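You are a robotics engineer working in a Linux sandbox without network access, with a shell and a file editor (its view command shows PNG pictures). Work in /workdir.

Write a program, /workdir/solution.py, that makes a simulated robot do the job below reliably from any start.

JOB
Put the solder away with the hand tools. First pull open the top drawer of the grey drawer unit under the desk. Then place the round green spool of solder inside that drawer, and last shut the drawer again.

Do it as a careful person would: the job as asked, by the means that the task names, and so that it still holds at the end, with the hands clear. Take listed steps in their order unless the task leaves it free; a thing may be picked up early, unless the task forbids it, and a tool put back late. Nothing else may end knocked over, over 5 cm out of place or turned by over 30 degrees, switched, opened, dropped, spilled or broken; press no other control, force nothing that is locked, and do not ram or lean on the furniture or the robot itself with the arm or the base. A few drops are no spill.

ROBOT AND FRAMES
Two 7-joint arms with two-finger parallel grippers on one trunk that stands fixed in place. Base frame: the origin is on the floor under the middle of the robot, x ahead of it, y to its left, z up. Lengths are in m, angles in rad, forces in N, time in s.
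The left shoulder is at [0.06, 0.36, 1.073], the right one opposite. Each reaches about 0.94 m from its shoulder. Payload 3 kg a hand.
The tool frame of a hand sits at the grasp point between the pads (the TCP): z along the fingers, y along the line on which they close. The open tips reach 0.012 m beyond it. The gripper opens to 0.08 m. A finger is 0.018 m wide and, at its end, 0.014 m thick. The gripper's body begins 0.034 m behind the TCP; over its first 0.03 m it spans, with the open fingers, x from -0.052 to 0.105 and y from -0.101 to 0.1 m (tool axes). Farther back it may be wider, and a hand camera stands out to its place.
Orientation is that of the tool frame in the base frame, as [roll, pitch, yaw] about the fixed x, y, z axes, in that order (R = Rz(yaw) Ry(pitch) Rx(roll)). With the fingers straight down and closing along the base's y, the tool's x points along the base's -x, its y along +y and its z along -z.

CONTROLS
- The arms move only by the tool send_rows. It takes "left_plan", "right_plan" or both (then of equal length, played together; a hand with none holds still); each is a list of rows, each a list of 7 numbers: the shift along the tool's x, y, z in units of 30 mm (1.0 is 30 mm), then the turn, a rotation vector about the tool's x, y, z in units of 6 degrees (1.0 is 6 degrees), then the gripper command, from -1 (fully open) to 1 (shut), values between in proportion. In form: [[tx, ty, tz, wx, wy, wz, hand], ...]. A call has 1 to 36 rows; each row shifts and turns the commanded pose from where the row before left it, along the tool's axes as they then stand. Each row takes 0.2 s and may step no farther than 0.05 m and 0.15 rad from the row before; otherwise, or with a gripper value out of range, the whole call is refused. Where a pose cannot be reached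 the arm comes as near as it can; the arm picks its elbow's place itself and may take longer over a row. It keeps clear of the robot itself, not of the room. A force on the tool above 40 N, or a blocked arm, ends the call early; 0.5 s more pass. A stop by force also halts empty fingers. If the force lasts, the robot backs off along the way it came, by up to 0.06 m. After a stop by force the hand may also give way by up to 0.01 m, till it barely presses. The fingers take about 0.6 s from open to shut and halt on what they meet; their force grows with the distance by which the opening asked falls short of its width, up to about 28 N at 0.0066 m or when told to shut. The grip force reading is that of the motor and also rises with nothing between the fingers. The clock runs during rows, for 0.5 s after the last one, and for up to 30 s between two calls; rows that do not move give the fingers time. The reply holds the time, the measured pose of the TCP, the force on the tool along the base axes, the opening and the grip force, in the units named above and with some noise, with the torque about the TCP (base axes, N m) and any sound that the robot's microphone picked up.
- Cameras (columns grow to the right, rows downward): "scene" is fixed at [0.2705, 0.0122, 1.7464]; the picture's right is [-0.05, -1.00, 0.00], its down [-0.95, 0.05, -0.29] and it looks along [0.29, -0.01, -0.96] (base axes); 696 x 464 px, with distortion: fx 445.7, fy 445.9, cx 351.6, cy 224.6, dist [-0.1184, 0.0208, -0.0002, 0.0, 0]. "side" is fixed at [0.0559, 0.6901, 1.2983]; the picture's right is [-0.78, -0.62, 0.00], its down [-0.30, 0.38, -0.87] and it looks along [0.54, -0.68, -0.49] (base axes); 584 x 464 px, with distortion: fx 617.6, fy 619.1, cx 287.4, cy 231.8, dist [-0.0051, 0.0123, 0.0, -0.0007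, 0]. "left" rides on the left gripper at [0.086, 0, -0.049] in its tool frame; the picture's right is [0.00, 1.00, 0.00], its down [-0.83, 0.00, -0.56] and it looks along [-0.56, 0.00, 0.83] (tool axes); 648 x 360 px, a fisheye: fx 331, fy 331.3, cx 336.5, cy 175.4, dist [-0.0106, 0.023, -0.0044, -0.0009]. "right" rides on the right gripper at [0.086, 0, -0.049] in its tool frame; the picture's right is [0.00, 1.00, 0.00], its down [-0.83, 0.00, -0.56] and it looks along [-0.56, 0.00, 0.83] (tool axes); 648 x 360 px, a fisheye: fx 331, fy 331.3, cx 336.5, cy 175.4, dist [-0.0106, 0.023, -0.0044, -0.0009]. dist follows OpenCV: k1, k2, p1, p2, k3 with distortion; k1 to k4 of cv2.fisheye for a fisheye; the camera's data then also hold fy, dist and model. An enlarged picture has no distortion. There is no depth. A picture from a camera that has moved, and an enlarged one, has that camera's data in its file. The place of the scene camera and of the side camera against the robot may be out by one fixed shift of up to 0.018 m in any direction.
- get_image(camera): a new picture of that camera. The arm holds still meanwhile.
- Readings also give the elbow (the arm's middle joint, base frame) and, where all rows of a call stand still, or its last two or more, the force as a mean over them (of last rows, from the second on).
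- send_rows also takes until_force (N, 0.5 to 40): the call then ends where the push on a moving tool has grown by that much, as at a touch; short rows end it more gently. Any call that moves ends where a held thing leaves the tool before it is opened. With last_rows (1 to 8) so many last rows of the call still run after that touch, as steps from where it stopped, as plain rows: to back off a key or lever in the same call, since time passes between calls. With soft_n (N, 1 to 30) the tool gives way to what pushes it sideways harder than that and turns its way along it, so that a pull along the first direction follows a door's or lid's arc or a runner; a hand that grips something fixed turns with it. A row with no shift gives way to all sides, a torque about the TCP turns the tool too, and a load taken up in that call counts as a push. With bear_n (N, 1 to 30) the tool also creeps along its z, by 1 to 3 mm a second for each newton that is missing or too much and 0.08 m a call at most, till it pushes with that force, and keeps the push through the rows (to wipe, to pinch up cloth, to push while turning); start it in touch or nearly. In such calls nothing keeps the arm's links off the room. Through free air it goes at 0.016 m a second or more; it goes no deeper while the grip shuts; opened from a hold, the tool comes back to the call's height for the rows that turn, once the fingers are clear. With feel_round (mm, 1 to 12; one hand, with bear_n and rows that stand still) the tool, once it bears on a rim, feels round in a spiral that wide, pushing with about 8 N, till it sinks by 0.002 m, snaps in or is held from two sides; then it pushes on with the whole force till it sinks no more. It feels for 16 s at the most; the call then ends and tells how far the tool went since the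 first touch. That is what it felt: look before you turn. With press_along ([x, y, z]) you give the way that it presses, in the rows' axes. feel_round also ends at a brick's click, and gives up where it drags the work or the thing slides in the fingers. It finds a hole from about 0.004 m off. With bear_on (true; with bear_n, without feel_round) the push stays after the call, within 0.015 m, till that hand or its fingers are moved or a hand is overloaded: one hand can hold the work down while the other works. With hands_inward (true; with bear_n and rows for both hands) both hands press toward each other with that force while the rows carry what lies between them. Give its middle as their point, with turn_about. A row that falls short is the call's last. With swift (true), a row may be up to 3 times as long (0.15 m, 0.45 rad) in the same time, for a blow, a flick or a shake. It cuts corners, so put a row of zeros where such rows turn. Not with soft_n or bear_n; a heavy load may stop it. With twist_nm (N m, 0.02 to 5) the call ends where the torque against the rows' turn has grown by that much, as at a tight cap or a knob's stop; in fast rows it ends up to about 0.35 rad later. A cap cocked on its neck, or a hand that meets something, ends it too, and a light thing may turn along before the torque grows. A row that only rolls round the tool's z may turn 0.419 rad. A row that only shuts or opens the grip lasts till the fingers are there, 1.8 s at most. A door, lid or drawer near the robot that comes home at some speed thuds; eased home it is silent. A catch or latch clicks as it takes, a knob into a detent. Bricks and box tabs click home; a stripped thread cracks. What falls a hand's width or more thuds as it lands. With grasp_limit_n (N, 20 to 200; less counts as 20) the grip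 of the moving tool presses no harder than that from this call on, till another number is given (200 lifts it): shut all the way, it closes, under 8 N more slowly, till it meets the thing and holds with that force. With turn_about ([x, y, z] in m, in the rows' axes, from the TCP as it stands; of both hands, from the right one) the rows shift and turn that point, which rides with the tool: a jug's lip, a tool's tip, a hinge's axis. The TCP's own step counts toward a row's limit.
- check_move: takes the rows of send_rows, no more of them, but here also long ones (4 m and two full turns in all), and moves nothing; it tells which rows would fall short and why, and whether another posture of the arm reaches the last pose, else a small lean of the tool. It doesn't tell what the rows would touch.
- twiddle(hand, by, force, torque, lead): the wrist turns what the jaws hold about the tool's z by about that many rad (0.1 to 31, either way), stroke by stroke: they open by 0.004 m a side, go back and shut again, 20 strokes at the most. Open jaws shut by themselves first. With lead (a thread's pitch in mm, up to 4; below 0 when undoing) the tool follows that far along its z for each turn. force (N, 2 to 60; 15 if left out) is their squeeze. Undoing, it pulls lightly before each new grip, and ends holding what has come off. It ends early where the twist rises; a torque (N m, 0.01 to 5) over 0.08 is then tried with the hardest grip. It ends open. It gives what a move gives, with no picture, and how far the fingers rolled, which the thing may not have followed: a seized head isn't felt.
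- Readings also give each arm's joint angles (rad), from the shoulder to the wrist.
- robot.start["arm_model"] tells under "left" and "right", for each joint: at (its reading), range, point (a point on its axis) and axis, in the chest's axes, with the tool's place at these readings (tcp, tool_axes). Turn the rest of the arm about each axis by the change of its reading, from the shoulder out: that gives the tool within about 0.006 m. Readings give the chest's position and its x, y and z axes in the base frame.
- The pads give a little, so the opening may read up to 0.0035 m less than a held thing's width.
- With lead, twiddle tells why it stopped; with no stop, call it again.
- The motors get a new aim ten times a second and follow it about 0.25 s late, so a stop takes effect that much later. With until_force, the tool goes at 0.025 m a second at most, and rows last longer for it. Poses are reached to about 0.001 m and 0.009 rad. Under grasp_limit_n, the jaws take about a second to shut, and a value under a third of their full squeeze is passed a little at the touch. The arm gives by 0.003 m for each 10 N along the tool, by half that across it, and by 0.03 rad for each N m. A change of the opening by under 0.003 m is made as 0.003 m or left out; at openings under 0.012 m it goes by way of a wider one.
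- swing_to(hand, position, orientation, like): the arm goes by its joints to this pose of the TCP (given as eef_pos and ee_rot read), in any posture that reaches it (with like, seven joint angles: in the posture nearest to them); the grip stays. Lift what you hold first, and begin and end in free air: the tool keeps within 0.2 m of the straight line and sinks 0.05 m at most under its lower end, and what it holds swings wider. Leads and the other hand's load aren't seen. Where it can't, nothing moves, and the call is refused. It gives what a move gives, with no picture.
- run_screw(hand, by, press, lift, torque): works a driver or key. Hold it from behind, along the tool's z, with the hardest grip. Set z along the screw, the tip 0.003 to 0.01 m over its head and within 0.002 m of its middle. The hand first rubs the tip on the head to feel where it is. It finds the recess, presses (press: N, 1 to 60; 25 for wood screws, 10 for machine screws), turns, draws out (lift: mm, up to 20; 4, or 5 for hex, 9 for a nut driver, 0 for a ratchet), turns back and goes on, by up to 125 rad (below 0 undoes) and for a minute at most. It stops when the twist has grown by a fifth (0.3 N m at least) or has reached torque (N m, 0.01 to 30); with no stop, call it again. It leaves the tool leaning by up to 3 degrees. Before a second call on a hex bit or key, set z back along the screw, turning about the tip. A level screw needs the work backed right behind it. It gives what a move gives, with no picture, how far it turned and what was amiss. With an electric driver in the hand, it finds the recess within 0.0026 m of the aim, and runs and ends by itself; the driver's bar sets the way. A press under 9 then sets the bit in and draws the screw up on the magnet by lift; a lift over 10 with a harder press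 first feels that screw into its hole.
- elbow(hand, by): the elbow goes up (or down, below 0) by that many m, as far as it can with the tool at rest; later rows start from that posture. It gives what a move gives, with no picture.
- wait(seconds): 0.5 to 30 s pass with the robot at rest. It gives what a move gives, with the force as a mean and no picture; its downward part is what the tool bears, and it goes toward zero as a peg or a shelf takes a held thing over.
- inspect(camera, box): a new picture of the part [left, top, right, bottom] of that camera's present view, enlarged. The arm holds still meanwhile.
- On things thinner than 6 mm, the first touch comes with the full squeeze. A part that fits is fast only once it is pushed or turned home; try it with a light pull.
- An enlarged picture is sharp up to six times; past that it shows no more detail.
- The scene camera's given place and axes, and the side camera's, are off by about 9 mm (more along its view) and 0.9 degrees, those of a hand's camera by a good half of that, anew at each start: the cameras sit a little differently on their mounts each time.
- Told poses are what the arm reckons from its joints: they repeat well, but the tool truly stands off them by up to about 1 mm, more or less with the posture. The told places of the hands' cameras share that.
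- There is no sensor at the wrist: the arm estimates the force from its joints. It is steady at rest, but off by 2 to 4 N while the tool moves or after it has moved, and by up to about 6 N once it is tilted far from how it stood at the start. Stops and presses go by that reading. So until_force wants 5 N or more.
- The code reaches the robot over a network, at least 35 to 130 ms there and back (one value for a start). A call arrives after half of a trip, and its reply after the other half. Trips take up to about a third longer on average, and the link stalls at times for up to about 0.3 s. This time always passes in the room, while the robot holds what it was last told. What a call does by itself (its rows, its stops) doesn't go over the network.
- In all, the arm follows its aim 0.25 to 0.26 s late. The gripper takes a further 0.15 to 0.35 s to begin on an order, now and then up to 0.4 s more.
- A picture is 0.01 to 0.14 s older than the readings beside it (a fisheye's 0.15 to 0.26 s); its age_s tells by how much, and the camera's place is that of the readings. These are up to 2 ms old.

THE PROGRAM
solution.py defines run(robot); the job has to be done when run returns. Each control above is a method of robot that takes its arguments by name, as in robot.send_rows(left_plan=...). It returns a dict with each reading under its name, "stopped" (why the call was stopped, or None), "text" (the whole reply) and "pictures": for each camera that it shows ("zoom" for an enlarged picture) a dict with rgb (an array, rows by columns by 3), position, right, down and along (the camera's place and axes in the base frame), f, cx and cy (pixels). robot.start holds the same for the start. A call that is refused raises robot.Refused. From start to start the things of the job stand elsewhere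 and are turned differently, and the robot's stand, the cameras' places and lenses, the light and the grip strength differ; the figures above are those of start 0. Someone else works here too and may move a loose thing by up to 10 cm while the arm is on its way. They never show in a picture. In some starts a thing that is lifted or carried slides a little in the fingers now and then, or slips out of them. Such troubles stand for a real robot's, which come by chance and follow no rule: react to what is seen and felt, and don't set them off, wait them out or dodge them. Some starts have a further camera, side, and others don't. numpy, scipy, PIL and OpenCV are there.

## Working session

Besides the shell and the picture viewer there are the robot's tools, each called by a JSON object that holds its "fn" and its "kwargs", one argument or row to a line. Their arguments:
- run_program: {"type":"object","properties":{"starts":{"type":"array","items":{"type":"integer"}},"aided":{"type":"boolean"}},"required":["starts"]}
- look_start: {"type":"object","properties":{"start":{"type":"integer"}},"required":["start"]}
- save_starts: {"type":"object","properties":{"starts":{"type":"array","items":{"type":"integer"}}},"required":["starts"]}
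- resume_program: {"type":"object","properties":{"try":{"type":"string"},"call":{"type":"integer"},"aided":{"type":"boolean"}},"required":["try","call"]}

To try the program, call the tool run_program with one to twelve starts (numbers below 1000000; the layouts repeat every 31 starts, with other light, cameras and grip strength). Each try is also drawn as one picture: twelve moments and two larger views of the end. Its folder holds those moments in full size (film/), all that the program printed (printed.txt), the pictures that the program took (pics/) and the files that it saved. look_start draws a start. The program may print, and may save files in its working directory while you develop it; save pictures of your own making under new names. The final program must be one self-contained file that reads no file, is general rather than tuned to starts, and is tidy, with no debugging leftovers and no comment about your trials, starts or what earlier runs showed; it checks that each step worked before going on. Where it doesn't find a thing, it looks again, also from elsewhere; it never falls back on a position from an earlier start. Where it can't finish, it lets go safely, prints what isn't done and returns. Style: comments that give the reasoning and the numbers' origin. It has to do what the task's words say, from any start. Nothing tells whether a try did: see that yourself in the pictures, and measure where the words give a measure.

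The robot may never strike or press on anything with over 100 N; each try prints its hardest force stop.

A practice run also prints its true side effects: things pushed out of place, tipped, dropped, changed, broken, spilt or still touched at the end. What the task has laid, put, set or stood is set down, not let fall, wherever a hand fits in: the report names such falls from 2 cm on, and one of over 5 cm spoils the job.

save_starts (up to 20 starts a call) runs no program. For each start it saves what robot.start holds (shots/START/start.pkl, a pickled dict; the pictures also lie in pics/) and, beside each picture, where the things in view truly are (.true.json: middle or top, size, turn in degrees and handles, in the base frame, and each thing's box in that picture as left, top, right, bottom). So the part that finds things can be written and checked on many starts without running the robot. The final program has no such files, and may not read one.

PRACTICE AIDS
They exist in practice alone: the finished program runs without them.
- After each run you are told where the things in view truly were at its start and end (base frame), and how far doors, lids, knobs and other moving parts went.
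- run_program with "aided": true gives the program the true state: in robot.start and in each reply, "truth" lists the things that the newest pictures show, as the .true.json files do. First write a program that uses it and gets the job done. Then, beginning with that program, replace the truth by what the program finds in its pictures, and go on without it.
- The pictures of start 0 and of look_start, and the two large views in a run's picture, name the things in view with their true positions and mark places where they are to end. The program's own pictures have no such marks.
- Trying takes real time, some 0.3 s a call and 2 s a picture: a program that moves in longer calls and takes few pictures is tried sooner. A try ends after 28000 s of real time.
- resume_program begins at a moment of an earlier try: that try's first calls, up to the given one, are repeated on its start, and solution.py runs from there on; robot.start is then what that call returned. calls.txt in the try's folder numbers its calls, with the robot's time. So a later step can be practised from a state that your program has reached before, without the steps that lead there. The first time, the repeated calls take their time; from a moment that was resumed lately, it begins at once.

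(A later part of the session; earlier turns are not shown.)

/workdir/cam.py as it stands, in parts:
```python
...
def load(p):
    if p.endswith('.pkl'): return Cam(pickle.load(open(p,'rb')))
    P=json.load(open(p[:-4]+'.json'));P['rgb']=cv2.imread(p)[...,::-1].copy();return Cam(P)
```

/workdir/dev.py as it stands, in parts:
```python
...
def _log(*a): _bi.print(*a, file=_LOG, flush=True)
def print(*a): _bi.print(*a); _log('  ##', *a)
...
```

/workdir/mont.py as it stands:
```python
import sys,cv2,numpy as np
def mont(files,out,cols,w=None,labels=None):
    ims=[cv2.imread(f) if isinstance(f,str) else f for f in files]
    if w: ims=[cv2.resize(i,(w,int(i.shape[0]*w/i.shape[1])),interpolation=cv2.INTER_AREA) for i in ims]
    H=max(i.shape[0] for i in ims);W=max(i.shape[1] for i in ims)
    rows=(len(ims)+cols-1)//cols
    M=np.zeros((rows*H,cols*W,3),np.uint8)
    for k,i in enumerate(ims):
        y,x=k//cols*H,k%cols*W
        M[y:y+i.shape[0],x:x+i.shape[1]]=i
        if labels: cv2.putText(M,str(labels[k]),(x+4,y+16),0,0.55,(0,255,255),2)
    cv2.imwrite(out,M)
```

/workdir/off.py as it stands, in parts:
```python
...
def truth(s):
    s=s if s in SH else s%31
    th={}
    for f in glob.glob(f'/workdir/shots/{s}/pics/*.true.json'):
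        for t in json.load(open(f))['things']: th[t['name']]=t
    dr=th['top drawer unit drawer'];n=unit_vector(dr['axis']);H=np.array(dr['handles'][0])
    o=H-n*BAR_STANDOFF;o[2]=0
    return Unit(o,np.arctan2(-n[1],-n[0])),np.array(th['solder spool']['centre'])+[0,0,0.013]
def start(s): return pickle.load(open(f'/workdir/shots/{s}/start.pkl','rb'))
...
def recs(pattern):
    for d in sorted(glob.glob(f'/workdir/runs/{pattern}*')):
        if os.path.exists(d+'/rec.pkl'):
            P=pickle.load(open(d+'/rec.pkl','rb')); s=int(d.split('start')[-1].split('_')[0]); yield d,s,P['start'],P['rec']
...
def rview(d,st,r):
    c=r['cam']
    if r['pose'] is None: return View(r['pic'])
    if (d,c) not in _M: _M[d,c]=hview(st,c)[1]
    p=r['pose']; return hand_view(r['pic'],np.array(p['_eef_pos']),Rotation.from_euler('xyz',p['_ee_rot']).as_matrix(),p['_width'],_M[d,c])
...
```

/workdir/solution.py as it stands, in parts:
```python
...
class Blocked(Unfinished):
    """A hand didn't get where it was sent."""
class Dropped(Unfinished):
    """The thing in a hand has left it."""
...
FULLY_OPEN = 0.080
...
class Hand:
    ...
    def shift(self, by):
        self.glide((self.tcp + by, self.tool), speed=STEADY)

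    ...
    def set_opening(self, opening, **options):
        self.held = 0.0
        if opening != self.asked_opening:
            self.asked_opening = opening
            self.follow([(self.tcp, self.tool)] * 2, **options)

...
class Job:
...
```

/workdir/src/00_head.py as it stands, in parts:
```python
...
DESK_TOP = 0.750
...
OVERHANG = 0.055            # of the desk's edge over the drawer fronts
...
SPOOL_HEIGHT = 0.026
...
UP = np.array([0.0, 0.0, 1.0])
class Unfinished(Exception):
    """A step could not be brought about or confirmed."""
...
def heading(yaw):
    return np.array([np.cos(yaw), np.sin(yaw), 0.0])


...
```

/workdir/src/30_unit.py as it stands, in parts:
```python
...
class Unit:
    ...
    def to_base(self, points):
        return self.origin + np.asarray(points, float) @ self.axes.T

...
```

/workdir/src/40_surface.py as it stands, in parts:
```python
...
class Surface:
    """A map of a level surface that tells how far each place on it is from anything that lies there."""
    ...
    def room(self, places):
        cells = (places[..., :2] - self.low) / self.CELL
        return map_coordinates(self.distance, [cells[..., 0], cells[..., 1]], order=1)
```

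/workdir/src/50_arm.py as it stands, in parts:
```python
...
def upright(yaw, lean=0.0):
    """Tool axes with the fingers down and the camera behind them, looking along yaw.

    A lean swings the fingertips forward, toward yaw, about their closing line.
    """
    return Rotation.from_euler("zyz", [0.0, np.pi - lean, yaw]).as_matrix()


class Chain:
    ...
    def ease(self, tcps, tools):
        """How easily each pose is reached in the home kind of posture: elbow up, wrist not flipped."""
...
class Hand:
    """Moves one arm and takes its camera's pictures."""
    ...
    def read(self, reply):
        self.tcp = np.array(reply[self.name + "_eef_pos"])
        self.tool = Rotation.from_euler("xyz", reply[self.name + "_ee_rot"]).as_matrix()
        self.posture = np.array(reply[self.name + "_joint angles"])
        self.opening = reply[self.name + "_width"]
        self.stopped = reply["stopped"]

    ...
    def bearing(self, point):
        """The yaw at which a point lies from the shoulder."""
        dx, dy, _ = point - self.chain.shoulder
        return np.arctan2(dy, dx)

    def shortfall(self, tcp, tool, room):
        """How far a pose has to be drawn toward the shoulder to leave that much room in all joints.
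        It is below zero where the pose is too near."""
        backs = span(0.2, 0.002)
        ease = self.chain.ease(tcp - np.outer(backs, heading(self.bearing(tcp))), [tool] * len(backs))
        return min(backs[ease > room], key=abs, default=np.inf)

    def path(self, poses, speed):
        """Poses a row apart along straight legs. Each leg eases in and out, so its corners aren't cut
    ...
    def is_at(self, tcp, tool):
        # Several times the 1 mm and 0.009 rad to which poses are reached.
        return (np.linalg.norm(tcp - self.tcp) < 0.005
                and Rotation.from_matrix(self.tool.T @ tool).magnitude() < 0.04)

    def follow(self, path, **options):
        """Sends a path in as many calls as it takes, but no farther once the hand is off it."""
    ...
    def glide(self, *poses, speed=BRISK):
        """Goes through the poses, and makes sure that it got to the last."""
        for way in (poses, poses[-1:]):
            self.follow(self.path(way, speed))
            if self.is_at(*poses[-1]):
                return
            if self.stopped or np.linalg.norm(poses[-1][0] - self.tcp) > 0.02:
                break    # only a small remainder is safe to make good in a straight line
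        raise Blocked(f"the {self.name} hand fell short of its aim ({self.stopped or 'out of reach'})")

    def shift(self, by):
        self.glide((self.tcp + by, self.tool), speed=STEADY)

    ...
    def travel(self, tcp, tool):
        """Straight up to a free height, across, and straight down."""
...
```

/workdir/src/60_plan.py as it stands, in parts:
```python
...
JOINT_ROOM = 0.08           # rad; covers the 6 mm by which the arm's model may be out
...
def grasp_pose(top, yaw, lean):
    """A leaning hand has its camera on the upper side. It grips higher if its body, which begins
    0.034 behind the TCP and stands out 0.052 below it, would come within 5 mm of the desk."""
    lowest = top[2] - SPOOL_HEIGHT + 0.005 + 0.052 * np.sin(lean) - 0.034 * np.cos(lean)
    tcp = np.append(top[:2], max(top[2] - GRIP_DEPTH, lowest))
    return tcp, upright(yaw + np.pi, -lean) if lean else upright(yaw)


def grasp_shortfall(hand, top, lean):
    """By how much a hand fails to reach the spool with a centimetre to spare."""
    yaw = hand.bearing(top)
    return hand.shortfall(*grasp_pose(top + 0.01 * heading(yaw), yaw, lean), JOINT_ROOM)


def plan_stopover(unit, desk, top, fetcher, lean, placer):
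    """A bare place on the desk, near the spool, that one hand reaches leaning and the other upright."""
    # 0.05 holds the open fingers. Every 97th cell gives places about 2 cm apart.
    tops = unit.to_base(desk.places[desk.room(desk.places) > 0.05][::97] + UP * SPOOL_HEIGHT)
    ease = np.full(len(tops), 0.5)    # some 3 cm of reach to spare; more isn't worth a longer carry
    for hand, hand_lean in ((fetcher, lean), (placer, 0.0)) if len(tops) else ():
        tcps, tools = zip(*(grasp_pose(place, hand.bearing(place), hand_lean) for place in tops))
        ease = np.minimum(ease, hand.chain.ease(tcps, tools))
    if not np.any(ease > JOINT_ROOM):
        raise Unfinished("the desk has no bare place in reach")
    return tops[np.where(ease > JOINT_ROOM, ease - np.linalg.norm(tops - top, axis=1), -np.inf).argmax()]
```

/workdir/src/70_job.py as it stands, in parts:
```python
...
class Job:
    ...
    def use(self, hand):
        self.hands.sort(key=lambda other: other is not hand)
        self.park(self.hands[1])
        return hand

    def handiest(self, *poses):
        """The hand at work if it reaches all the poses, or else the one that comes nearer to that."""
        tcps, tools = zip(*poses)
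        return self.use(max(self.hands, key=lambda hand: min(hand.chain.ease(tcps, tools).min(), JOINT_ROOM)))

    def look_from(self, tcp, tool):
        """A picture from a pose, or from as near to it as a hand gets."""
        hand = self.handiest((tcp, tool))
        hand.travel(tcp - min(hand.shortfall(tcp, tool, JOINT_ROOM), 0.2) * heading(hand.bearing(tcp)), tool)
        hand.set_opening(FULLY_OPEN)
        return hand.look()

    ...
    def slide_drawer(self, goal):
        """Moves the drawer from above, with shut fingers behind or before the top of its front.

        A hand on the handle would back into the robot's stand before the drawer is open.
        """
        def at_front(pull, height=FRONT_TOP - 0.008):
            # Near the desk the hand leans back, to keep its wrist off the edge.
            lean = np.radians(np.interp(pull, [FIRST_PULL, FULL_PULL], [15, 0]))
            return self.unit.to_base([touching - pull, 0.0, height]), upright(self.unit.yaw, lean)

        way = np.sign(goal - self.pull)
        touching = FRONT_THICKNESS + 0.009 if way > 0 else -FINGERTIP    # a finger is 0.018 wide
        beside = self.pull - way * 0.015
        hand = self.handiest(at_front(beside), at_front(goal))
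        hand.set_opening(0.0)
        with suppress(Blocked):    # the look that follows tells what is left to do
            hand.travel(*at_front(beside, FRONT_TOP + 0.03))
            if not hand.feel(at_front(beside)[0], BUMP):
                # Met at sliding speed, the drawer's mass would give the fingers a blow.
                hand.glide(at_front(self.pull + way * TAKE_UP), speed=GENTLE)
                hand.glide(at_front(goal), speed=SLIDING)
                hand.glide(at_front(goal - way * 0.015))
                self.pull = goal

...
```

```bash
cd /workdir && python3 - <<'E'
p='src/60_plan.py'
s=open(p).read()
a=s.index('def plan_stopover')
s=s[:a]+'''def plan_stopover(unit, desk, top, fetcher, lean, placer):
    """The bare place on the desk nearest the spool that one hand reaches leaning and the other upright."""
    def in_reach(hand, place, lean, spare):
        yaw = hand.bearing(place)
        return hand.chain.ease(*grasp_pose(place + spare * heading(yaw), yaw, lean))[0] > 2 * JOINT_ROOM

    # 0.05 of room holds the open fingers. Every 53rd cell gives places about 15 mm apart.
    places = unit.to_base(desk.places[desk.room(desk.places) > 0.05][::53] + UP * SPOOL_HEIGHT)
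    for place in sorted(places, key=lambda place: np.linalg.norm(place - top)):
        if in_reach(placer, place, 0.0, 0.02) and in_reach(fetcher, place, lean, 0.0):
            return place
    raise Unfinished("the desk has no bare place in reach")


'''
open(p,'w').write(s)
E
cat > t15.py <<'E'
from off import *
class R_: pass
for d,s,st,R in list(recs('011'))+list(recs('008_start8')):
    U,_=truth(s)
    rb=R_();rb.start=st
    H=[Hand(rb,'left'),Hand(rb,'right')]
    r=[r for r in R if 'locate_spool' in r['who']][0]
    v=rview(d,st,r)
    desk=Surface(v,U,(-OVERHANG,-0.28),(0.2,0.28),DESK_TOP,6.5)
    top=np.array([t for t in r['truth'] if t['name']=='solder spool'][0]['centre'])+[0,0,.013]
    hs=sorted(H,key=lambda h:np.linalg.norm(h.chain.shoulder-top))
    out=[]
    for lean,pl in ((45,0),(25,0),(25,1)):
        t=time.time()
        try: p=plan_stopover(U,desk,top,hs[0],np.radians(lean),hs[pl]); out.append(f'{p[:2]} {grasp_shortfall(hs[pl],p,0):.3f} {time.time()-t:.1f}s')
        except Unfinished as e: out.append(f'none {time.time()-t:.1f}s')
    print(s,top[:2],(desk.room(desk.places)>0.05).sum(),out)
E
python3 t15.py
```

```text
0 [0.822 0.005] 11298 ['[0.773 0.078] 0.000 0.3s', '[0.773 0.078] 0.000 0.4s', '[ 0.775 -0.066] 0.000 0.3s']
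14 [ 0.841 -0.22 ] 12992 ['[ 0.779 -0.16 ] 0.000 0.5s', '[ 0.767 -0.188] 0.000 0.3s', '[0.771 0.062] 0.000 7.1s']
15 [ 0.842 -0.319] 16303 ['[ 0.799 -0.24 ] 0.000 0.4s', '[ 0.799 -0.24 ] 0.000 0.4s', '[ 0.731 -0.034] 0.000 7.4s']
17 [ 0.852 -0.052] 14082 ['[ 0.781 -0.1  ] 0.000 0.3s', '[ 0.781 -0.1  ] 0.000 0.3s', '[ 0.739 -0.008] 0.000 2.8s']
18 [ 0.702 -0.179] 14486 ['[ 0.751 -0.116] 0.000 0.3s', '[ 0.709 -0.102] 0.000 0.3s', '[ 0.717 -0.054] 0.000 2.4s']
20 [ 0.786 -0.164] 12256 ['[ 0.783 -0.086] 0.000 0.3s', '[ 0.783 -0.086] 0.000 0.3s', '[0.777 0.064] 0.000 5.9s']
21 [ 0.85  -0.265] 14194 ['[ 0.783 -0.212] 0.000 0.4s', '[ 0.783 -0.212] 0.000 0.4s', '[0.779 0.076] 0.000 7.0s']
22 [ 0.844 -0.318] 15688 ['[ 0.795 -0.254] 0.000 0.3s', '[ 0.795 -0.254] 0.000 0.3s', '[ 0.717 -0.054] 0.000 6.7s']
23 [ 0.796 -0.247] 12736 ['[ 0.769 -0.172] 0.000 0.2s', '[ 0.769 -0.172] 0.000 0.3s', '[0.769 0.04 ] 0.000 7.3s']
39 [ 0.949 -0.326] 10979 ['[ 0.835 -0.308] 0.000 1.4s', '[ 0.835 -0.308] 0.000 1.4s', 'none 8.9s']
5 [ 0.769 -0.122] 11228 ['[ 0.797 -0.222] 0.000 0.6s', '[ 0.779 -0.218] 0.000 0.5s', '[0.763 0.04 ] 0.000 4.1s']
7 [ 0.82  -0.076] 11249 ['[ 0.799 -0.162] 0.000 0.4s', '[ 0.799 -0.162] 0.000 0.4s', '[0.777 0.062] 0.000 4.2s']Traceback (most recent call last):
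  File "/workdir/t15.py", line 7, in <module>
    r=[r for r in R if 'locate_spool' in r['who']][0]
      ~~~~~~~~~~~~~~~~~~~~~~~~~~~~~~~~~~~~~~~~~~~~^^^
IndexError: list index out of range
```

```bash
cd /workdir && cat > inject.py <<'E'

# ======== fault injection ========
_run2 = run
def run(robot):
    global JOINT_ROOM, fit_unit, find_spool, plan_set_down, bar
    c = [t for t in robot.start['truth'] if t['name'] == 'solder spool']
    key = tuple(np.round(c[0]['centre'][:2], 2)) if c else None
    _log('key', key)
    def first(f, n, value):
        count = [0]
        def g(*a, **k):
            count[0] += 1
            return value(f, *a, **k) if count[0] <= n else f(*a, **k)
        return g
    if key == (0.95, -0.33):      # 39: shorter arm
        sf = Hand.shortfall
        Hand.shortfall = lambda s, tcp, tool, room: sf(s, tcp + 0.021 * heading(s.bearing(tcp)) * (tcp[2] < 0.79 and tcp[0] > 0.9), tool, room)
    elif key == (0.77, -0.12):    # 5: things not seen at first; hand set down on the drawer's wall
        fit_unit = first(fit_unit, 2, lambda f, *a: None)
        find_spool = first(find_spool, 4, lambda f, *a: None if f.__dict__.setdefault('n', []).append(1) or len(f.n) != 2 else f(*a))
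        plan_set_down = first(plan_set_down, 2, lambda f, *a: (lambda r: (r[0], r[1] + [0, -0.04, 0], r[2]))(f(*a)))
    elif key == (0.79, -0.16):    # 20: handle missed once; spool let go high over the drawer
        b = bar
        pull_handle = Job.pull_handle
        def missed(f, s):
            global bar
            bar = lambda u, p: b(u, p) + [-0.025, 0, 0] * np.array(p < 0.001)
            f(s); bar = b
        Job.pull_handle = first(pull_handle, 1, missed)
        def drop(f, s, hand, tcp):
            hand.shift(UP * 0.15); hand.set_opening(FULLY_OPEN); raise Dropped('injected')
        Job.set_down = first(Job.set_down, 1, drop)
    elif key == (0.8, -0.25):     # 23: a finger comes down on the spool
        fl = Hand.feel; n = [0]
        def feel(s, tcp, force, *a):
            if 0.76 < tcp[2] < 0.78 and not s.held and not n[0]:
                n[0] = 1; s.shift(s.tool[:, 1] * 0.025); tcp = tcp + s.tool[:, 1] * 0.025
            return fl(s, tcp, force, *a)
        Hand.feel = feel
        def refuse(f, s, hand, tcp): raise s.robot.Refused('injected')
        Job.set_down = first(Job.set_down, 1, refuse)
    _run2(robot)
E
cat src/*.py dev.py inject.py > solution.py; python3 -c "import solution" ; rm -f dev.log
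```

```text
(no output)
```

{"fn": "run_program", "kwargs": {
  "starts": [39,5,20,23],
  "aided": true
}}

```text
start 39: the program ran to its end; ended at 234 s after 103 calls; force stops 0; side effects: none; picture: runs/012_start39/film.png
truly, at the start (base frame, m): top drawer unit drawer middle [0.955, -0.08, 0.523], slid to 0.0 (shut 0.0, open 0.415); solder spool middle [0.949, -0.326, 0.763], turned -110.0 degrees
truly, at the end (base frame, m): top drawer unit drawer middle [0.955, -0.08, 0.523], slid to -0.0 (shut 0.0, open 0.415); solder spool middle [0.968, -0.132, 0.495], turned -123.0 degrees
truly, parts that move: top drawer unit drawer slides from 0 (shut) to 415 (open) mm: 0 at the start, 0 to 373.3 on the way, -0 at the end; second drawer unit drawer slides from 0 (shut) to 415 (open) mm: 0 at the start, 0 to 0 on the way, 0 at the end; third drawer unit drawer slides from 0 (shut) to 415 (open) mm: 0 at the start, 0 to 0 on the way, 0 at the end; thrust stand throttle turns from 0 (shut) to 180 (open) degrees: 0 at the start, 0 to 0 on the way, 0 at the end
Done: the spool is in the top drawer, and the drawer is shut.

start 5: the program ran to its end; ended at 19 s after 8 calls; force stops 0; side effects: none; picture: runs/012_start5/film.png
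truly, at the start (base frame, m): top drawer unit drawer middle [0.905, -0.03, 0.523], slid to 0.0 (shut 0.0, open 0.415); solder spool middle [0.769, -0.122, 0.763], turned -83.0 degrees
truly, at the end (base frame, m): top drawer unit drawer middle [0.905, -0.03, 0.523], slid to 0.0 (shut 0.0, open 0.415); solder spool middle [0.769, -0.122, 0.763], turned -83.0 degrees
truly, parts that move: top drawer unit drawer slides from 0 (shut) to 415 (open) mm: 0 at the start, 0 to 0 on the way, 0 at the end
Not done: open the top drawer; put the spool in it; shut the drawer; take the hands away. Reason: the right hand fell short of its aim (out of reach).

start 20: the program ran to its end; ended at 181 s after 82 calls; force stops 0; side effects: solder spool was dropped, not set down; solder spool was let fall 25 cm into its place; picture: runs/012_start20/film.png
truly, at the start (base frame, m): top drawer unit drawer middle [0.905, -0.03, 0.523], slid to 0.0 (shut 0.0, open 0.415); solder spool middle [0.786, -0.164, 0.763], turned 96.0 degrees
truly, at the end (base frame, m): top drawer unit drawer middle [0.905, -0.03, 0.523], slid to -0.0 (shut 0.0, open 0.415); solder spool middle [0.92, -0.081, 0.495], turned 80.0 degrees
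truly, parts that move: top drawer unit drawer slides from 0 (shut) to 415 (open) mm: 0 at the start, 0 to 371.9 on the way, -0 at the end; second drawer unit drawer slides from 0 (shut) to 415 (open) mm: 0 at the start, 0 to 0 on the way, 0 at the end; third drawer unit drawer slides from 0 (shut) to 415 (open) mm: 0 at the start, 0 to 0 on the way, 0 at the end
Done: the spool is in the top drawer, and the drawer is shut.

start 23: the program ran to its end; ended at 102 s after 52 calls; force stops 0; side effects: none; picture: runs/012_start23/film.png
truly, at the start (base frame, m): top drawer unit drawer middle [0.905, -0.08, 0.523], slid to 0.0 (shut 0.0, open 0.415); solder spool middle [0.796, -0.247, 0.763], turned 57.0 degrees
truly, at the end (base frame, m): top drawer unit drawer middle [0.533, -0.08, 0.523], slid to 0.3718 (shut 0.0, open 0.415); solder spool middle [0.789, -0.311, 0.763], turned 58.0 degrees; top drawer unit drawer inside top [0.629, -0.08, 0.482], turned -90.0 degrees; green pack plug middle [0.986, -0.277, 0.754], turned 132.0 degrees; green pack plus lead middle [1.015, -0.228, 0.761]; green pack minus lead middle [1.022, -0.23, 0.761]; usb stick middle [1.058, -0.357, 0.755], turned 84.0 degrees; flight pack middle [1.01, -0.135, 0.768], turned -76.0 degrees; usb stick middle [1.093, -0.272, 0.755], turned 97.0 degrees; insulating tape middle [0.689, -0.205, 0.492], turned -90.0 degrees; usb stick middle [1.127, -0.315, 0.755], turned 71.0 degrees; insulating tape middle [0.589, -0.2, 0.492], turned -90.0 degrees; hex key middle [0.669, -0.1, 0.485], turned -90.0 degrees; marker pen middle [0.729, 0.0, 0.492], turned -90.0 degrees
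truly, parts that move: top drawer unit drawer slides from 0 (shut) to 415 (open) mm: 0 at the start, 0 to 371.8 on the way, 371.8 at the end; second drawer unit drawer slides from 0 (shut) to 415 (open) mm: 0 at the start, 0 to 0 on the way, 0 at the end; third drawer unit drawer slides from 0 (shut) to 415 (open) mm: 0 at the start, 0 to 0 on the way, 0 at the end
Not done: put the spool in it; shut the drawer; take the hands away. Reason: the right hand fell short of its aim (stopped in row 1 (right hand): the held thing left the tool; the commanded pose is now the measured one).
```

```bash
cd /workdir && cut -c1-330 runs/012_start5/dev.log; echo; sed -n '/carry_spool/,$p' runs/012_start23/dev.log | cut -c1-230 | sed 's/stow_spool>//; s/carry_spool>/c>/' | tail -30; echo;  sed -n '/carry_spool/,/shut_drawer/p' runs/012_start39/dev.log | cut -c1-150 | sed 's/stow_spool>//; s/carry_spool>/c>/' | head -26; head -32 runs/012_start20/dev.log | tail -24| cut -c1-150
```

```text
key (np.float64(0.77), np.float64(-0.12))
1 4.9 open_drawer>locate_unit>look_from>handiest>use>park>travel>glide l [0.3996, 0.4322, 1.0202] F [1.5, 0.7, 0.8] w 0.08 q [-0.01, -0.58, -0.2, 2.76, -0.13, 0.96, -0.1]  
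2 7.9 open_drawer>locate_unit>look_from>travel>glide r [0.4748, -0.0401, 0.8302] F [-2.2, -0.3, -0.7] w 0.08 q [0.38, 0.37, 0.26, 2.31, -0.2, 0.48, 0.8]  
3 open_drawer>locate_unit>look_from>look get_image right [('top dr', 0.0), ('solder', [0.769, -0.122, 0.763])]
4 11.2 open_drawer>locate_unit>look_from>travel>glide r [0.3827, -0.3218, 0.9999] F [-1.9, 0.1, -2.1] w 0.08 q [0.06, -0.62, 0.06, 2.86, 0.04, 0.91, 0.78]  
5 open_drawer>locate_unit>look_from>look get_image right [('top dr', 0.0), ('solder', [0.769, -0.122, 0.763])]
6 16.1 open_drawer>locate_unit>look_from>travel>glide r [0.4744, -0.04, 0.83] F [-1.8, -1.4, 1.1] w 0.08 q [0.36, 0.37, 0.27, 2.31, -0.21, 0.48, 0.81]  
7 open_drawer>locate_unit>look_from>look get_image right [('top dr', 0.0), ('solder', [0.769, -0.122, 0.763])]
8 19.4 open_drawer>locate_unit>look_from>travel>glide r [0.3942, 0.2793, 0.9808] F [-1.6, -0.8, -2.0] w 0.08 q [0.76, 0.68, 0.45, 1.38, -0.3, 1.16, 0.63]  ['right hand out of reach, approached as far as the arm can: row 12 (row 12: the arm would meet the other arm; short by 0.03 m and 0.052 rad)']
  !! Blocked the right hand fell short of its aim (out of reach)
  ## Not done: open the top drawer; put the spool in it; shut the drawer; take the hands away. Reason: the right hand fell short of its aim (out of reach).

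34 c>pick>look get_image right [('top dr', 0.3718), ('solder', [0.79, -0.313, 0.763])]
  ## find_spool [ 0.7915 -0.3128  0.776 ]
35 75.1 c>pick>glide r [0.7907, -0.3133, 0.8161] F [0.3, -0.1, -2.3] w 0.08 q [-0.08, 0.9, 0.18, 1.37, -0.19, 0.89, 0.01]  
36 c>pick>look get_image right [('top dr', 0.3718), ('solder', [0.79, -0.313, 0.763])]
  ## find_spool [ 0.7908 -0.3123  0.776 ]
37 76.8 c>pick>feel>shift>glide r [0.7875, -0.2881, 0.8162] F [2.4, -1.4, -2.3] w 0.08 q [-0.04, 0.9, 0.19, 1.38, -0.19, 0.89, 0.05]  
38 79.5 c>pick>feel>feel r [0.7877, -0.2875, 0.7883] F [1.7, 0.1, -0.7] w 0.08 q [-0.03, 0.95, 0.18, 1.36, -0.2, 0.85, 0.05] stopped in row 11 (right hand): the force on the tool changed by as much as was aske
39 80.9 c>pick>shift>glide r [0.7871, -0.2879, 0.8329] F [2.1, -0.3, -2.5] w 0.08 q [-0.04, 0.87, 0.18, 1.39, -0.18, 0.91, 0.04]  
40 84.6 see_drawer>look_into_drawer>look_from>travel>glide r [0.4574, -0.0806, 0.7808] F [-0.1, -2.7, -1.2] w 0.08 q [0.25, 0.47, 0.32, 2.31, -0.06, 0.56, 0.59]  
41 see_drawer>look_into_drawer>look_from>look get_image right [('top dr', 0.3718), ('solder', [0.791, -0.312, 0.763])]
  ## measure_pull 0.3720000000000003
  ## green 0.0
42 88.2 c>locate_spool>look_from>travel>glide r [0.7206, -0.1292, 0.9505] F [0.1, -0.5, -3.6] w 0.08 q [0.15, 0.55, 0.23, 1.65, -0.2, 0.87, 0.46]  
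43 c>locate_spool>look_from>look get_image right [('top dr', 0.3718), ('solder', [0.791, -0.312, 0.763])]
  ## find_spool [ 0.7914 -0.3126  0.776 ]
  ## plan_set_down ('right', array([ 0.5446, -0.1329,  0.503 ]))
44 91.6 c>pick>travel>glide r [0.7909, -0.3134, 0.8908] F [0.4, -1.7, -1.6] w 0.08 q [-0.16, 0.8, 0.3, 1.38, -0.25, 1.0, -0.57]  
45 c>pick>look get_image right [('top dr', 0.3718), ('solder', [0.791, -0.312, 0.763])]
  ## find_spool [ 0.7908 -0.3133  0.776 ]
46 93.7 c>pick>glide r [0.7911, -0.3127, 0.8164] F [1.4, -0.6, -0.9] w 0.08 q [-0.14, 0.92, 0.27, 1.37, -0.28, 0.9, -0.56]  
47 c>pick>look get_image right [('top dr', 0.3718), ('solder', [0.791, -0.312, 0.763])]
  ## find_spool [ 0.7917 -0.3122  0.776 ]
48 97.2 c>pick>feel>feel r [0.7924, -0.3116, 0.7706] F [1.2, -0.7, -2.1] w 0.08 q [-0.12, 1.01, 0.25, 1.33, -0.29, 0.84, -0.55]  
49 99.1 c>pick>grip>set_opening r [0.7923, -0.3116, 0.7707] F [2.0, -0.8, -2.6] w 0.0511 q [-0.12, 1.0, 0.25, 1.33, -0.29, 0.84, -0.56]  
50 100.3 c>pick>shift>glide r [0.7922, -0.3123, 0.7959] F [-0.2, 0.7, -2.6] w 0.0445 q [-0.13, 0.96, 0.26, 1.35, -0.28, 0.87, -0.56]  
51 101.4 c>pick>shift>glide>confirm_hold r [0.7922, -0.3123, 0.796] F [-0.3, 0.8, -2.5] w 0.0 q [-0.13, 0.96, 0.26, 1.35, -0.28, 0.87, -0.56]  
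  !! Dropped the right hand lost its hold
52 102.1 see_drawer>look_into_drawer>look_from>travel>glide r [0.7921, -0.312, 0.8005] F [-0.8, 0.8, -2.7] w 0.0 q [-0.13, 0.95, 0.26, 1.36, -0.28, 0.87, -0.56] stopped in row 1 (right hand): the held thing left the too
  !! Blocked the right hand fell short of its aim (stopped in row 1 (right hand): the held thing left the tool; the commanded pose is now the measured one)
  ## Not done: put the spool in it; shut the drawer; take the hands away. Reason: the right hand fell short of its aim (stopped in row 1 (right hand): the held thing left the tool; the commanded pose is now the measured one).

29 68.9 c>locate_spool>look_from>travel>glide r [0.7693, -0.1274, 0.9488] F [-1.5, -2.2, 0.5] w 0.0796 q [0.18, 0.7, 0.19, 1.4, -
30 c>locate_spool>look_from>look get_image right [('top dr', 0.3733), ('solder', [0.949, -0.326, 0.763])]
  ## find_spool [ 0.9489 -0.3253  0.776 ]
  ## plan_set_down ('right', array([ 0.5905, -0.1327,  0.503 ]))
  ## plan_stopover [ 0.8306 -0.2944  0.776 ]
31 79.5 c>fetch>pick>travel>glide r [0.8476, -0.3295, 0.8584] F [1.2, -0.7, 0.0] w 0.0796 q [-0.17, 0.91, 0.1, 1.46, -1.41, -0.04
32 c>fetch>pick>look get_image right [('top dr', 0.3733), ('solder', [0.949, -0.326, 0.763])]
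  ## find_spool [ 0.9502 -0.3251  0.776 ]
33 81.5 c>fetch>pick>glide r [0.8976, -0.3268, 0.8029] F [1.1, 0.5, 0.4] w 0.0796 q [-0.24, 1.2, 0.28, 1.16, -1.22, 0.08, -2.23] 
34 c>fetch>pick>look get_image right [('top dr', 0.3733), ('solder', [0.949, -0.326, 0.763])]
  ## find_spool [ 0.9492 -0.326   0.776 ]
35 85.1 c>fetch>pick>feel r [0.932, -0.3268, 0.7696] F [-1.1, 0.0, 0.3] w 0.0796 q [-0.23, 1.46, 0.45, 0.82, -1.08, 0.19, -2.54] 
36 86.9 c>fetch>pick>grip>set_opening r [0.9319, -0.3266, 0.7697] F [-0.8, -0.6, 0.8] w 0.0468 q [-0.23, 1.46, 0.45, 0.82, -1.08,
37 87.7 c>fetch>pick>shift>glide r [0.9317, -0.3265, 0.7713] F [1.4, -1.6, 1.5] w 0.0468 q [-0.24, 1.46, 0.45, 0.83, -1.08, 0.19,
38 89.7 c>fetch>glide r [0.8307, -0.2944, 0.7713] F [3.3, -1.2, -2.2] w 0.0468 q [-0.07, 1.1, 0.04, 1.24, -2.03, -0.08, -1.23]  
39 90.9 c>fetch>set_down>feel r [0.831, -0.2939, 0.7697] F [1.4, -1.2, 0.1] w 0.0468 q [-0.08, 1.1, 0.05, 1.23, -2.05, -0.07, -1.
40 92.3 c>fetch>set_down>set_opening r [0.831, -0.2939, 0.7697] F [1.6, -1.4, 0.2] w 0.0616 q [-0.08, 1.1, 0.05, 1.23, -2.05, -0.
41 93.6 c>fetch>set_down>shift>glide r [0.7996, -0.2968, 0.801] F [3.0, -0.2, 1.0] w 0.0616 q [-0.18, 0.94, 0.19, 1.44, -2.26, 0.
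42 96.1 see_drawer>look_into_drawer>look_from>travel>unflip>shift>glide r [0.799, -0.2971, 0.9511] F [1.5, 1.0, -1.5] w 0.0616 q [0.42, 0.7
43 99.4 see_drawer>look_into_drawer>look_from>travel>unflip>swing r [0.6577, -0.3094, 0.9497] F [-0.4, -4.2, 1.1] w 0.0616 q [0.12, 0.29, -
44 102.6 see_drawer>look_into_drawer>look_from>travel>glide r [0.5052, -0.0773, 0.7799] F [-1.3, -2.8, 3.3] w 0.0616 q [0.39, 0.53, 0.15, 2
45 103.8 see_drawer>look_into_drawer>look_from>set_opening r [0.5054, -0.0773, 0.7798] F [-1.4, -2.8, 3.4] w 0.08 q [0.39, 0.53, 0.15, 2.15
46 see_drawer>look_into_drawer>look_from>look get_image right [('top dr', 0.3733), ('solder', [0.848, -0.292, 0.763])]
  ## measure_pull 0.3730000000000003
  ## green 0.0
47 107.5 c>locate_spool>look_from>travel>glide r [0.7697, -0.1267, 0.9491] F [-1.1, -2.1, 0.6] w 0.08 q [0.29, 0.69, 0.05, 1.39, 
8 20.9 open_drawer>g>missed>pull_handle>before_handle>glide r [0.5139, -0.0252, 0.5469] F [-1.7, -2.1, -0.5] w 0.036 q [0.68, 1.24, 0.08, 1.82, -2.53,
9 22.7 open_drawer>g>missed>pull_handle>glide r [0.6908, -0.0295, 0.5445] F [-2.7, -1.4, -0.7] w 0.036 q [0.51, 1.47, 0.01, 1.18, -2.57, 0.61, -1.8]  
10 23.8 open_drawer>g>missed>pull_handle>feel r [0.696, -0.0272, 0.5463] F [-1.4, -2.1, -0.1] w 0.036 q [0.5, 1.48, 0.01, 1.16, -2.56, 0.6, -1.81]  
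11 26.0 open_drawer>g>missed>pull_handle>grip>set_opening r [0.6961, -0.0275, 0.546] F [-0.2, -1.6, -1.1] w 0.0 q [0.5, 1.48, 0.01, 1.16, -2.56, 0.59,
12 27.4 open_drawer>g>missed>pull_handle>before_handle>set_opening r [0.6961, -0.0275, 0.5461] F [-0.3, -1.7, -1.2] w 0.036 q [0.5, 1.48, 0.01, 1.16, 
13 30.1 open_drawer>g>missed>pull_handle>before_handle>glide r [0.516, -0.0261, 0.5459] F [-0.6, -1.9, -0.1] w 0.036 q [0.68, 1.24, 0.07, 1.82, -2.53,
14 33.2 open_drawer>g>missed>pull_handle>before_handle>glide r [0.5167, -0.0252, 0.9496] F [-1.5, -1.1, 0.1] w 0.036 q [0.65, 0.13, 0.03, 2.38, -2.18,
15 37.0 open_drawer>g>missed>pull_handle>before_handle>swing r [0.5157, -0.026, 0.9498] F [-0.9, -2.8, -0.3] w 0.036 q [0.28, 0.22, 0.36, 2.14, -0.11,
16 39.3 open_drawer>see_drawer>look_at_fronts>travel>glide r [0.4757, -0.04, 0.8296] F [1.0, -1.3, 1.3] w 0.036 q [0.37, 0.37, 0.26, 2.31, -0.21, 0.49
17 40.7 open_drawer>see_drawer>look_at_fronts>set_opening r [0.4756, -0.0401, 0.8297] F [1.0, -1.2, 1.2] w 0.0795 q [0.37, 0.37, 0.26, 2.31, -0.21, 0.
18 open_drawer>see_drawer>look_at_fronts>look get_image right [('top dr', 0.0), ('solder', [0.786, -0.164, 0.763])]
  ## measure_ajar -4.336808689942018e-18
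19 43.2 open_drawer>g>pull_handle>before_handle>travel>glide r [0.5155, -0.0268, 0.9507] F [-0.4, -1.5, 0.7] w 0.0795 q [0.22, 0.22, 0.42, 2.14, -0.12
20 45.8 open_drawer>g>pull_handle>before_handle>set_opening r [0.5155, -0.0268, 0.9503] F [0.6, -1.1, -0.8] w 0.0375 q [0.22, 0.22, 0.42, 2.14, -0.12,
21 49.4 open_drawer>g>pull_handle>before_handle>swing r [0.5156, -0.026, 0.9502] F [-1.0, -1.3, -0.9] w 0.0375 q [0.54, 0.13, 0.15, 2.39, -2.17, 0.59,
22 open_drawer>g>pull_handle>before_handle>can_follow every row is in reach
23 52.5 open_drawer>g>pull_handle>before_handle>glide r [0.5156, -0.0242, 0.5464] F [-1.6, -2.1, 0.0] w 0.0375 q [0.67, 1.24, 0.08, 1.82, -2.53, 1.02,
24 54.4 open_drawer>g>pull_handle>glide r [0.6913, -0.0278, 0.5457] F [-1.0, -1.1, -0.2] w 0.0375 q [0.51, 1.47, 0.01, 1.18, -2.58, 0.62, -1.79]  
25 56.7 open_drawer>g>pull_handle>feel r [0.7199, -0.0278, 0.5461] F [-0.2, -0.7, -0.5] w 0.0375 q [0.48, 1.55, 0.01, 1.01, -2.54, 0.52, -1.86]  
26 58.9 open_drawer>g>pull_handle>grip>set_opening r [0.7203, -0.0277, 0.5466] F [-1.7, -2.0, 3.5] w 0.0115 q [0.48, 1.55, 0.01, 1.01, -2.55, 0.53, -1
27 62.1 open_drawer>g>pull_handle>glide r [0.5623, -0.0278, 0.5466] F [4.1, -1.0, 0.9] w 0.0118 q [0.64, 1.27, 0.04, 1.7, -2.57, 0.93, -1.64]  
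28 63.4 open_drawer>g>pull_handle>before_handle>set_opening r [0.5606, -0.0281, 0.5452] F [-1.2, -2.4, -0.8] w 0.0357 q [0.64, 1.27, 0.04, 1.7, -2.56,
29 64.8 open_drawer>g>pull_handle>before_handle>glide r [0.516, -0.026, 0.5461] F [-0.9, -1.7, 0.4] w 0.0357 q [0.68, 1.24, 0.08, 1.82, -2.53, 1.02, -
30 67.8 open_drawer>g>pull_handle>before_handle>glide r [0.5182, -0.0265, 0.9501] F [-0.8, -1.0, -1.5] w 0.0357 q [0.64, 0.13, 0.04, 2.38, -2.18, 0.56
```

```bash
cd /workdir && python3 - <<'E'
def sub(path, old, new, count=1):
    s=open(path).read()
    assert s.count(old)>=1, (path, old)
    open(path,'w').write(s.replace(old,new,count))
p='src/50_arm.py'
s=open(p).read()
a=s.index('        for way in (poses, poses[-1:]):'); b=s.index('    def shift(')
s=s[:a]+'''        self.follow(self.path(poses, speed))
        if "held thing left" in self.stopped:    # the robot may tell of a loss a move later than the fingers do
            self.follow(self.path(poses, speed))
        # Only a small remainder is safe to make good in a straight line.
        if not (self.stopped or self.is_at(*poses[-1])) and np.linalg.norm(poses[-1][0] - self.tcp) < 0.02:
            self.follow(self.path(poses[-1:], speed))
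        if not self.is_at(*poses[-1]):
            raise Blocked(f"the {self.name} hand fell short of its aim ({self.stopped or 'out of reach'})")

'''+s[b:]
s=s.replace('self.stopped = reply["stopped"]','self.stopped = reply["stopped"] or ""')
open(p,'w').write(s)
p='src/70_job.py'
sub(p,'''        """The hand at work if it reaches all the poses, or else the one that comes nearer to that."""
        tcps, tools = zip(*poses)
        return self.use(max(self.hands, key=lambda hand: min(hand.chain.ease(tcps, tools).min(), JOINT_ROOM)))
''','''        """The hand at work if it reaches all the poses, or else the one that comes nearer to that."""
        tcps, tools = map(np.array, zip(*poses))

        def fitness(hand):
            # From 0.2 beyond the robot's middle, an arm may meet the parked one.
            own_side = 0.2 + tcps[:, 1] * np.sign(hand.chain.shoulder[1])
            return min(JOINT_ROOM, hand.chain.ease(tcps, tools).min(), own_side.min())

        return self.use(max(self.hands, key=fitness))
''')
sub(p,'''        hand.travel(tcp - min(hand.shortfall(tcp, tool, JOINT_ROOM), 0.2) * heading(hand.bearing(tcp)), tool)
''','''        with suppress(Blocked):
            hand.travel(tcp - min(hand.shortfall(tcp, tool, JOINT_ROOM), 0.2) * heading(hand.bearing(tcp)), tool)
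''')
E
grep -n "stopped" src/*.py; python3 -c "
import pickle;print(pickle.load(open('shots/0/start.pkl','rb')).keys())"
cat src/*.py dev.py inject.py > solution.py; python3 -c "import solution" ; rm -f dev.log
```

```text
src/50_arm.py:109:        self.stopped = reply["stopped"] or ""
src/50_arm.py:173:            if self.stopped or not self.is_at(*part[-1]):
src/50_arm.py:190:        if "held thing left" in self.stopped:    # the robot may tell of a loss a move later than the fingers do
src/50_arm.py:193:        if not (self.stopped or self.is_at(*poses[-1])) and np.linalg.norm(poses[-1][0] - self.tcp) < 0.02:
src/50_arm.py:196:            raise Blocked(f"the {self.name} hand fell short of its aim ({self.stopped or 'out of reach'})")
src/50_arm.py:204:        return bool(self.stopped)
src/50_arm.py:211:            raise Blocked(f"the {self.name} arm could not change its posture ({self.stopped})")
dict_keys(['stopped', 'text', 'time', 'left_eef_pos', 'left_ee_rot', 'left_force', 'left_wrist_torque', 'left_width', 'left_finger_force', 'left_joint angles', 'left_elbow', 'right_eef_pos', 'right_ee_rot', 'right_force', 'right_wrist_torque', 'right_width', 'right_finger_force', 'right_joint angles', 'right_elbow', 'chest position', 'chest axes', 'pictures', 'arm_model'])
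```

{"fn": "run_program", "kwargs": {
  "starts": [5,23],
  "aided": true
}}

```text
start 5: the program ran to its end; ended at 235 s after 108 calls; force stops 1, the hardest at 40 N; side effects: none; picture: runs/013_start5/film.png
truly, at the start (base frame, m): top drawer unit drawer middle [0.905, -0.03, 0.523], slid to 0.0 (shut 0.0, open 0.415); solder spool middle [0.769, -0.122, 0.763], turned -83.0 degrees
truly, at the end (base frame, m): top drawer unit drawer middle [0.905, -0.03, 0.523], slid to -0.0 (shut 0.0, open 0.415); solder spool middle [0.919, -0.084, 0.495], turned -111.0 degrees
truly, parts that move: top drawer unit drawer slides from 0 (shut) to 415 (open) mm: 0 at the start, 0 to 371.6 on the way, -0 at the end; second drawer unit drawer slides from 0 (shut) to 415 (open) mm: 0 at the start, 0 to 0 on the way, 0 at the end; third drawer unit drawer slides from 0 (shut) to 415 (open) mm: 0 at the start, 0 to 0 on the way, 0 at the end
Done: the spool is in the top drawer, and the drawer is shut.

start 23: the program ran to its end; ended at 114 s after 53 calls; force stops 0; side effects: none; picture: runs/013_start23/film.png
truly, at the start (base frame, m): top drawer unit drawer middle [0.905, -0.08, 0.523], slid to 0.0 (shut 0.0, open 0.415); solder spool middle [0.796, -0.247, 0.763], turned 57.0 degrees
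truly, at the end (base frame, m): top drawer unit drawer middle [0.533, -0.08, 0.523], slid to 0.3718 (shut 0.0, open 0.415); solder spool middle [0.797, -0.247, 0.763], turned 58.0 degrees; top drawer unit drawer inside top [0.629, -0.08, 0.482], turned -90.0 degrees; green pack plug middle [0.986, -0.277, 0.754], turned 132.0 degrees; green pack plus lead middle [1.015, -0.228, 0.761]; green pack minus lead middle [1.022, -0.23, 0.761]; flight pack middle [1.01, -0.135, 0.768], turned -76.0 degrees; usb stick middle [1.058, -0.357, 0.755], turned 84.0 degrees; usb stick middle [1.093, -0.272, 0.755], turned 97.0 degrees; usb stick middle [1.127, -0.315, 0.755], turned 71.0 degrees; hex key middle [0.669, -0.1, 0.485], turned -90.0 degrees; insulating tape middle [0.589, -0.2, 0.492], turned -90.0 degrees; flight pack middle [1.036, 0.085, 0.768], turned 94.0 degrees; marker pen middle [0.729, 0.0, 0.492], turned -90.0 degrees; voltage checker middle [1.16, -0.01, 0.762], turned -90.0 degrees; hex key middle [0.669, 0.02, 0.485], turned -90.0 degrees
truly, parts that move: top drawer unit drawer slides from 0 (shut) to 415 (open) mm: 0 at the start, 0 to 371.8 on the way, 371.8 at the end; second drawer unit drawer slides from 0 (shut) to 415 (open) mm: 0 at the start, 0 to 0 on the way, 0 at the end; third drawer unit drawer slides from 0 (shut) to 415 (open) mm: 0 at the start, 0 to 0 on the way, 0 at the end
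Not done: put the spool in it; shut the drawer; take the hands away. Reason: injected.
```

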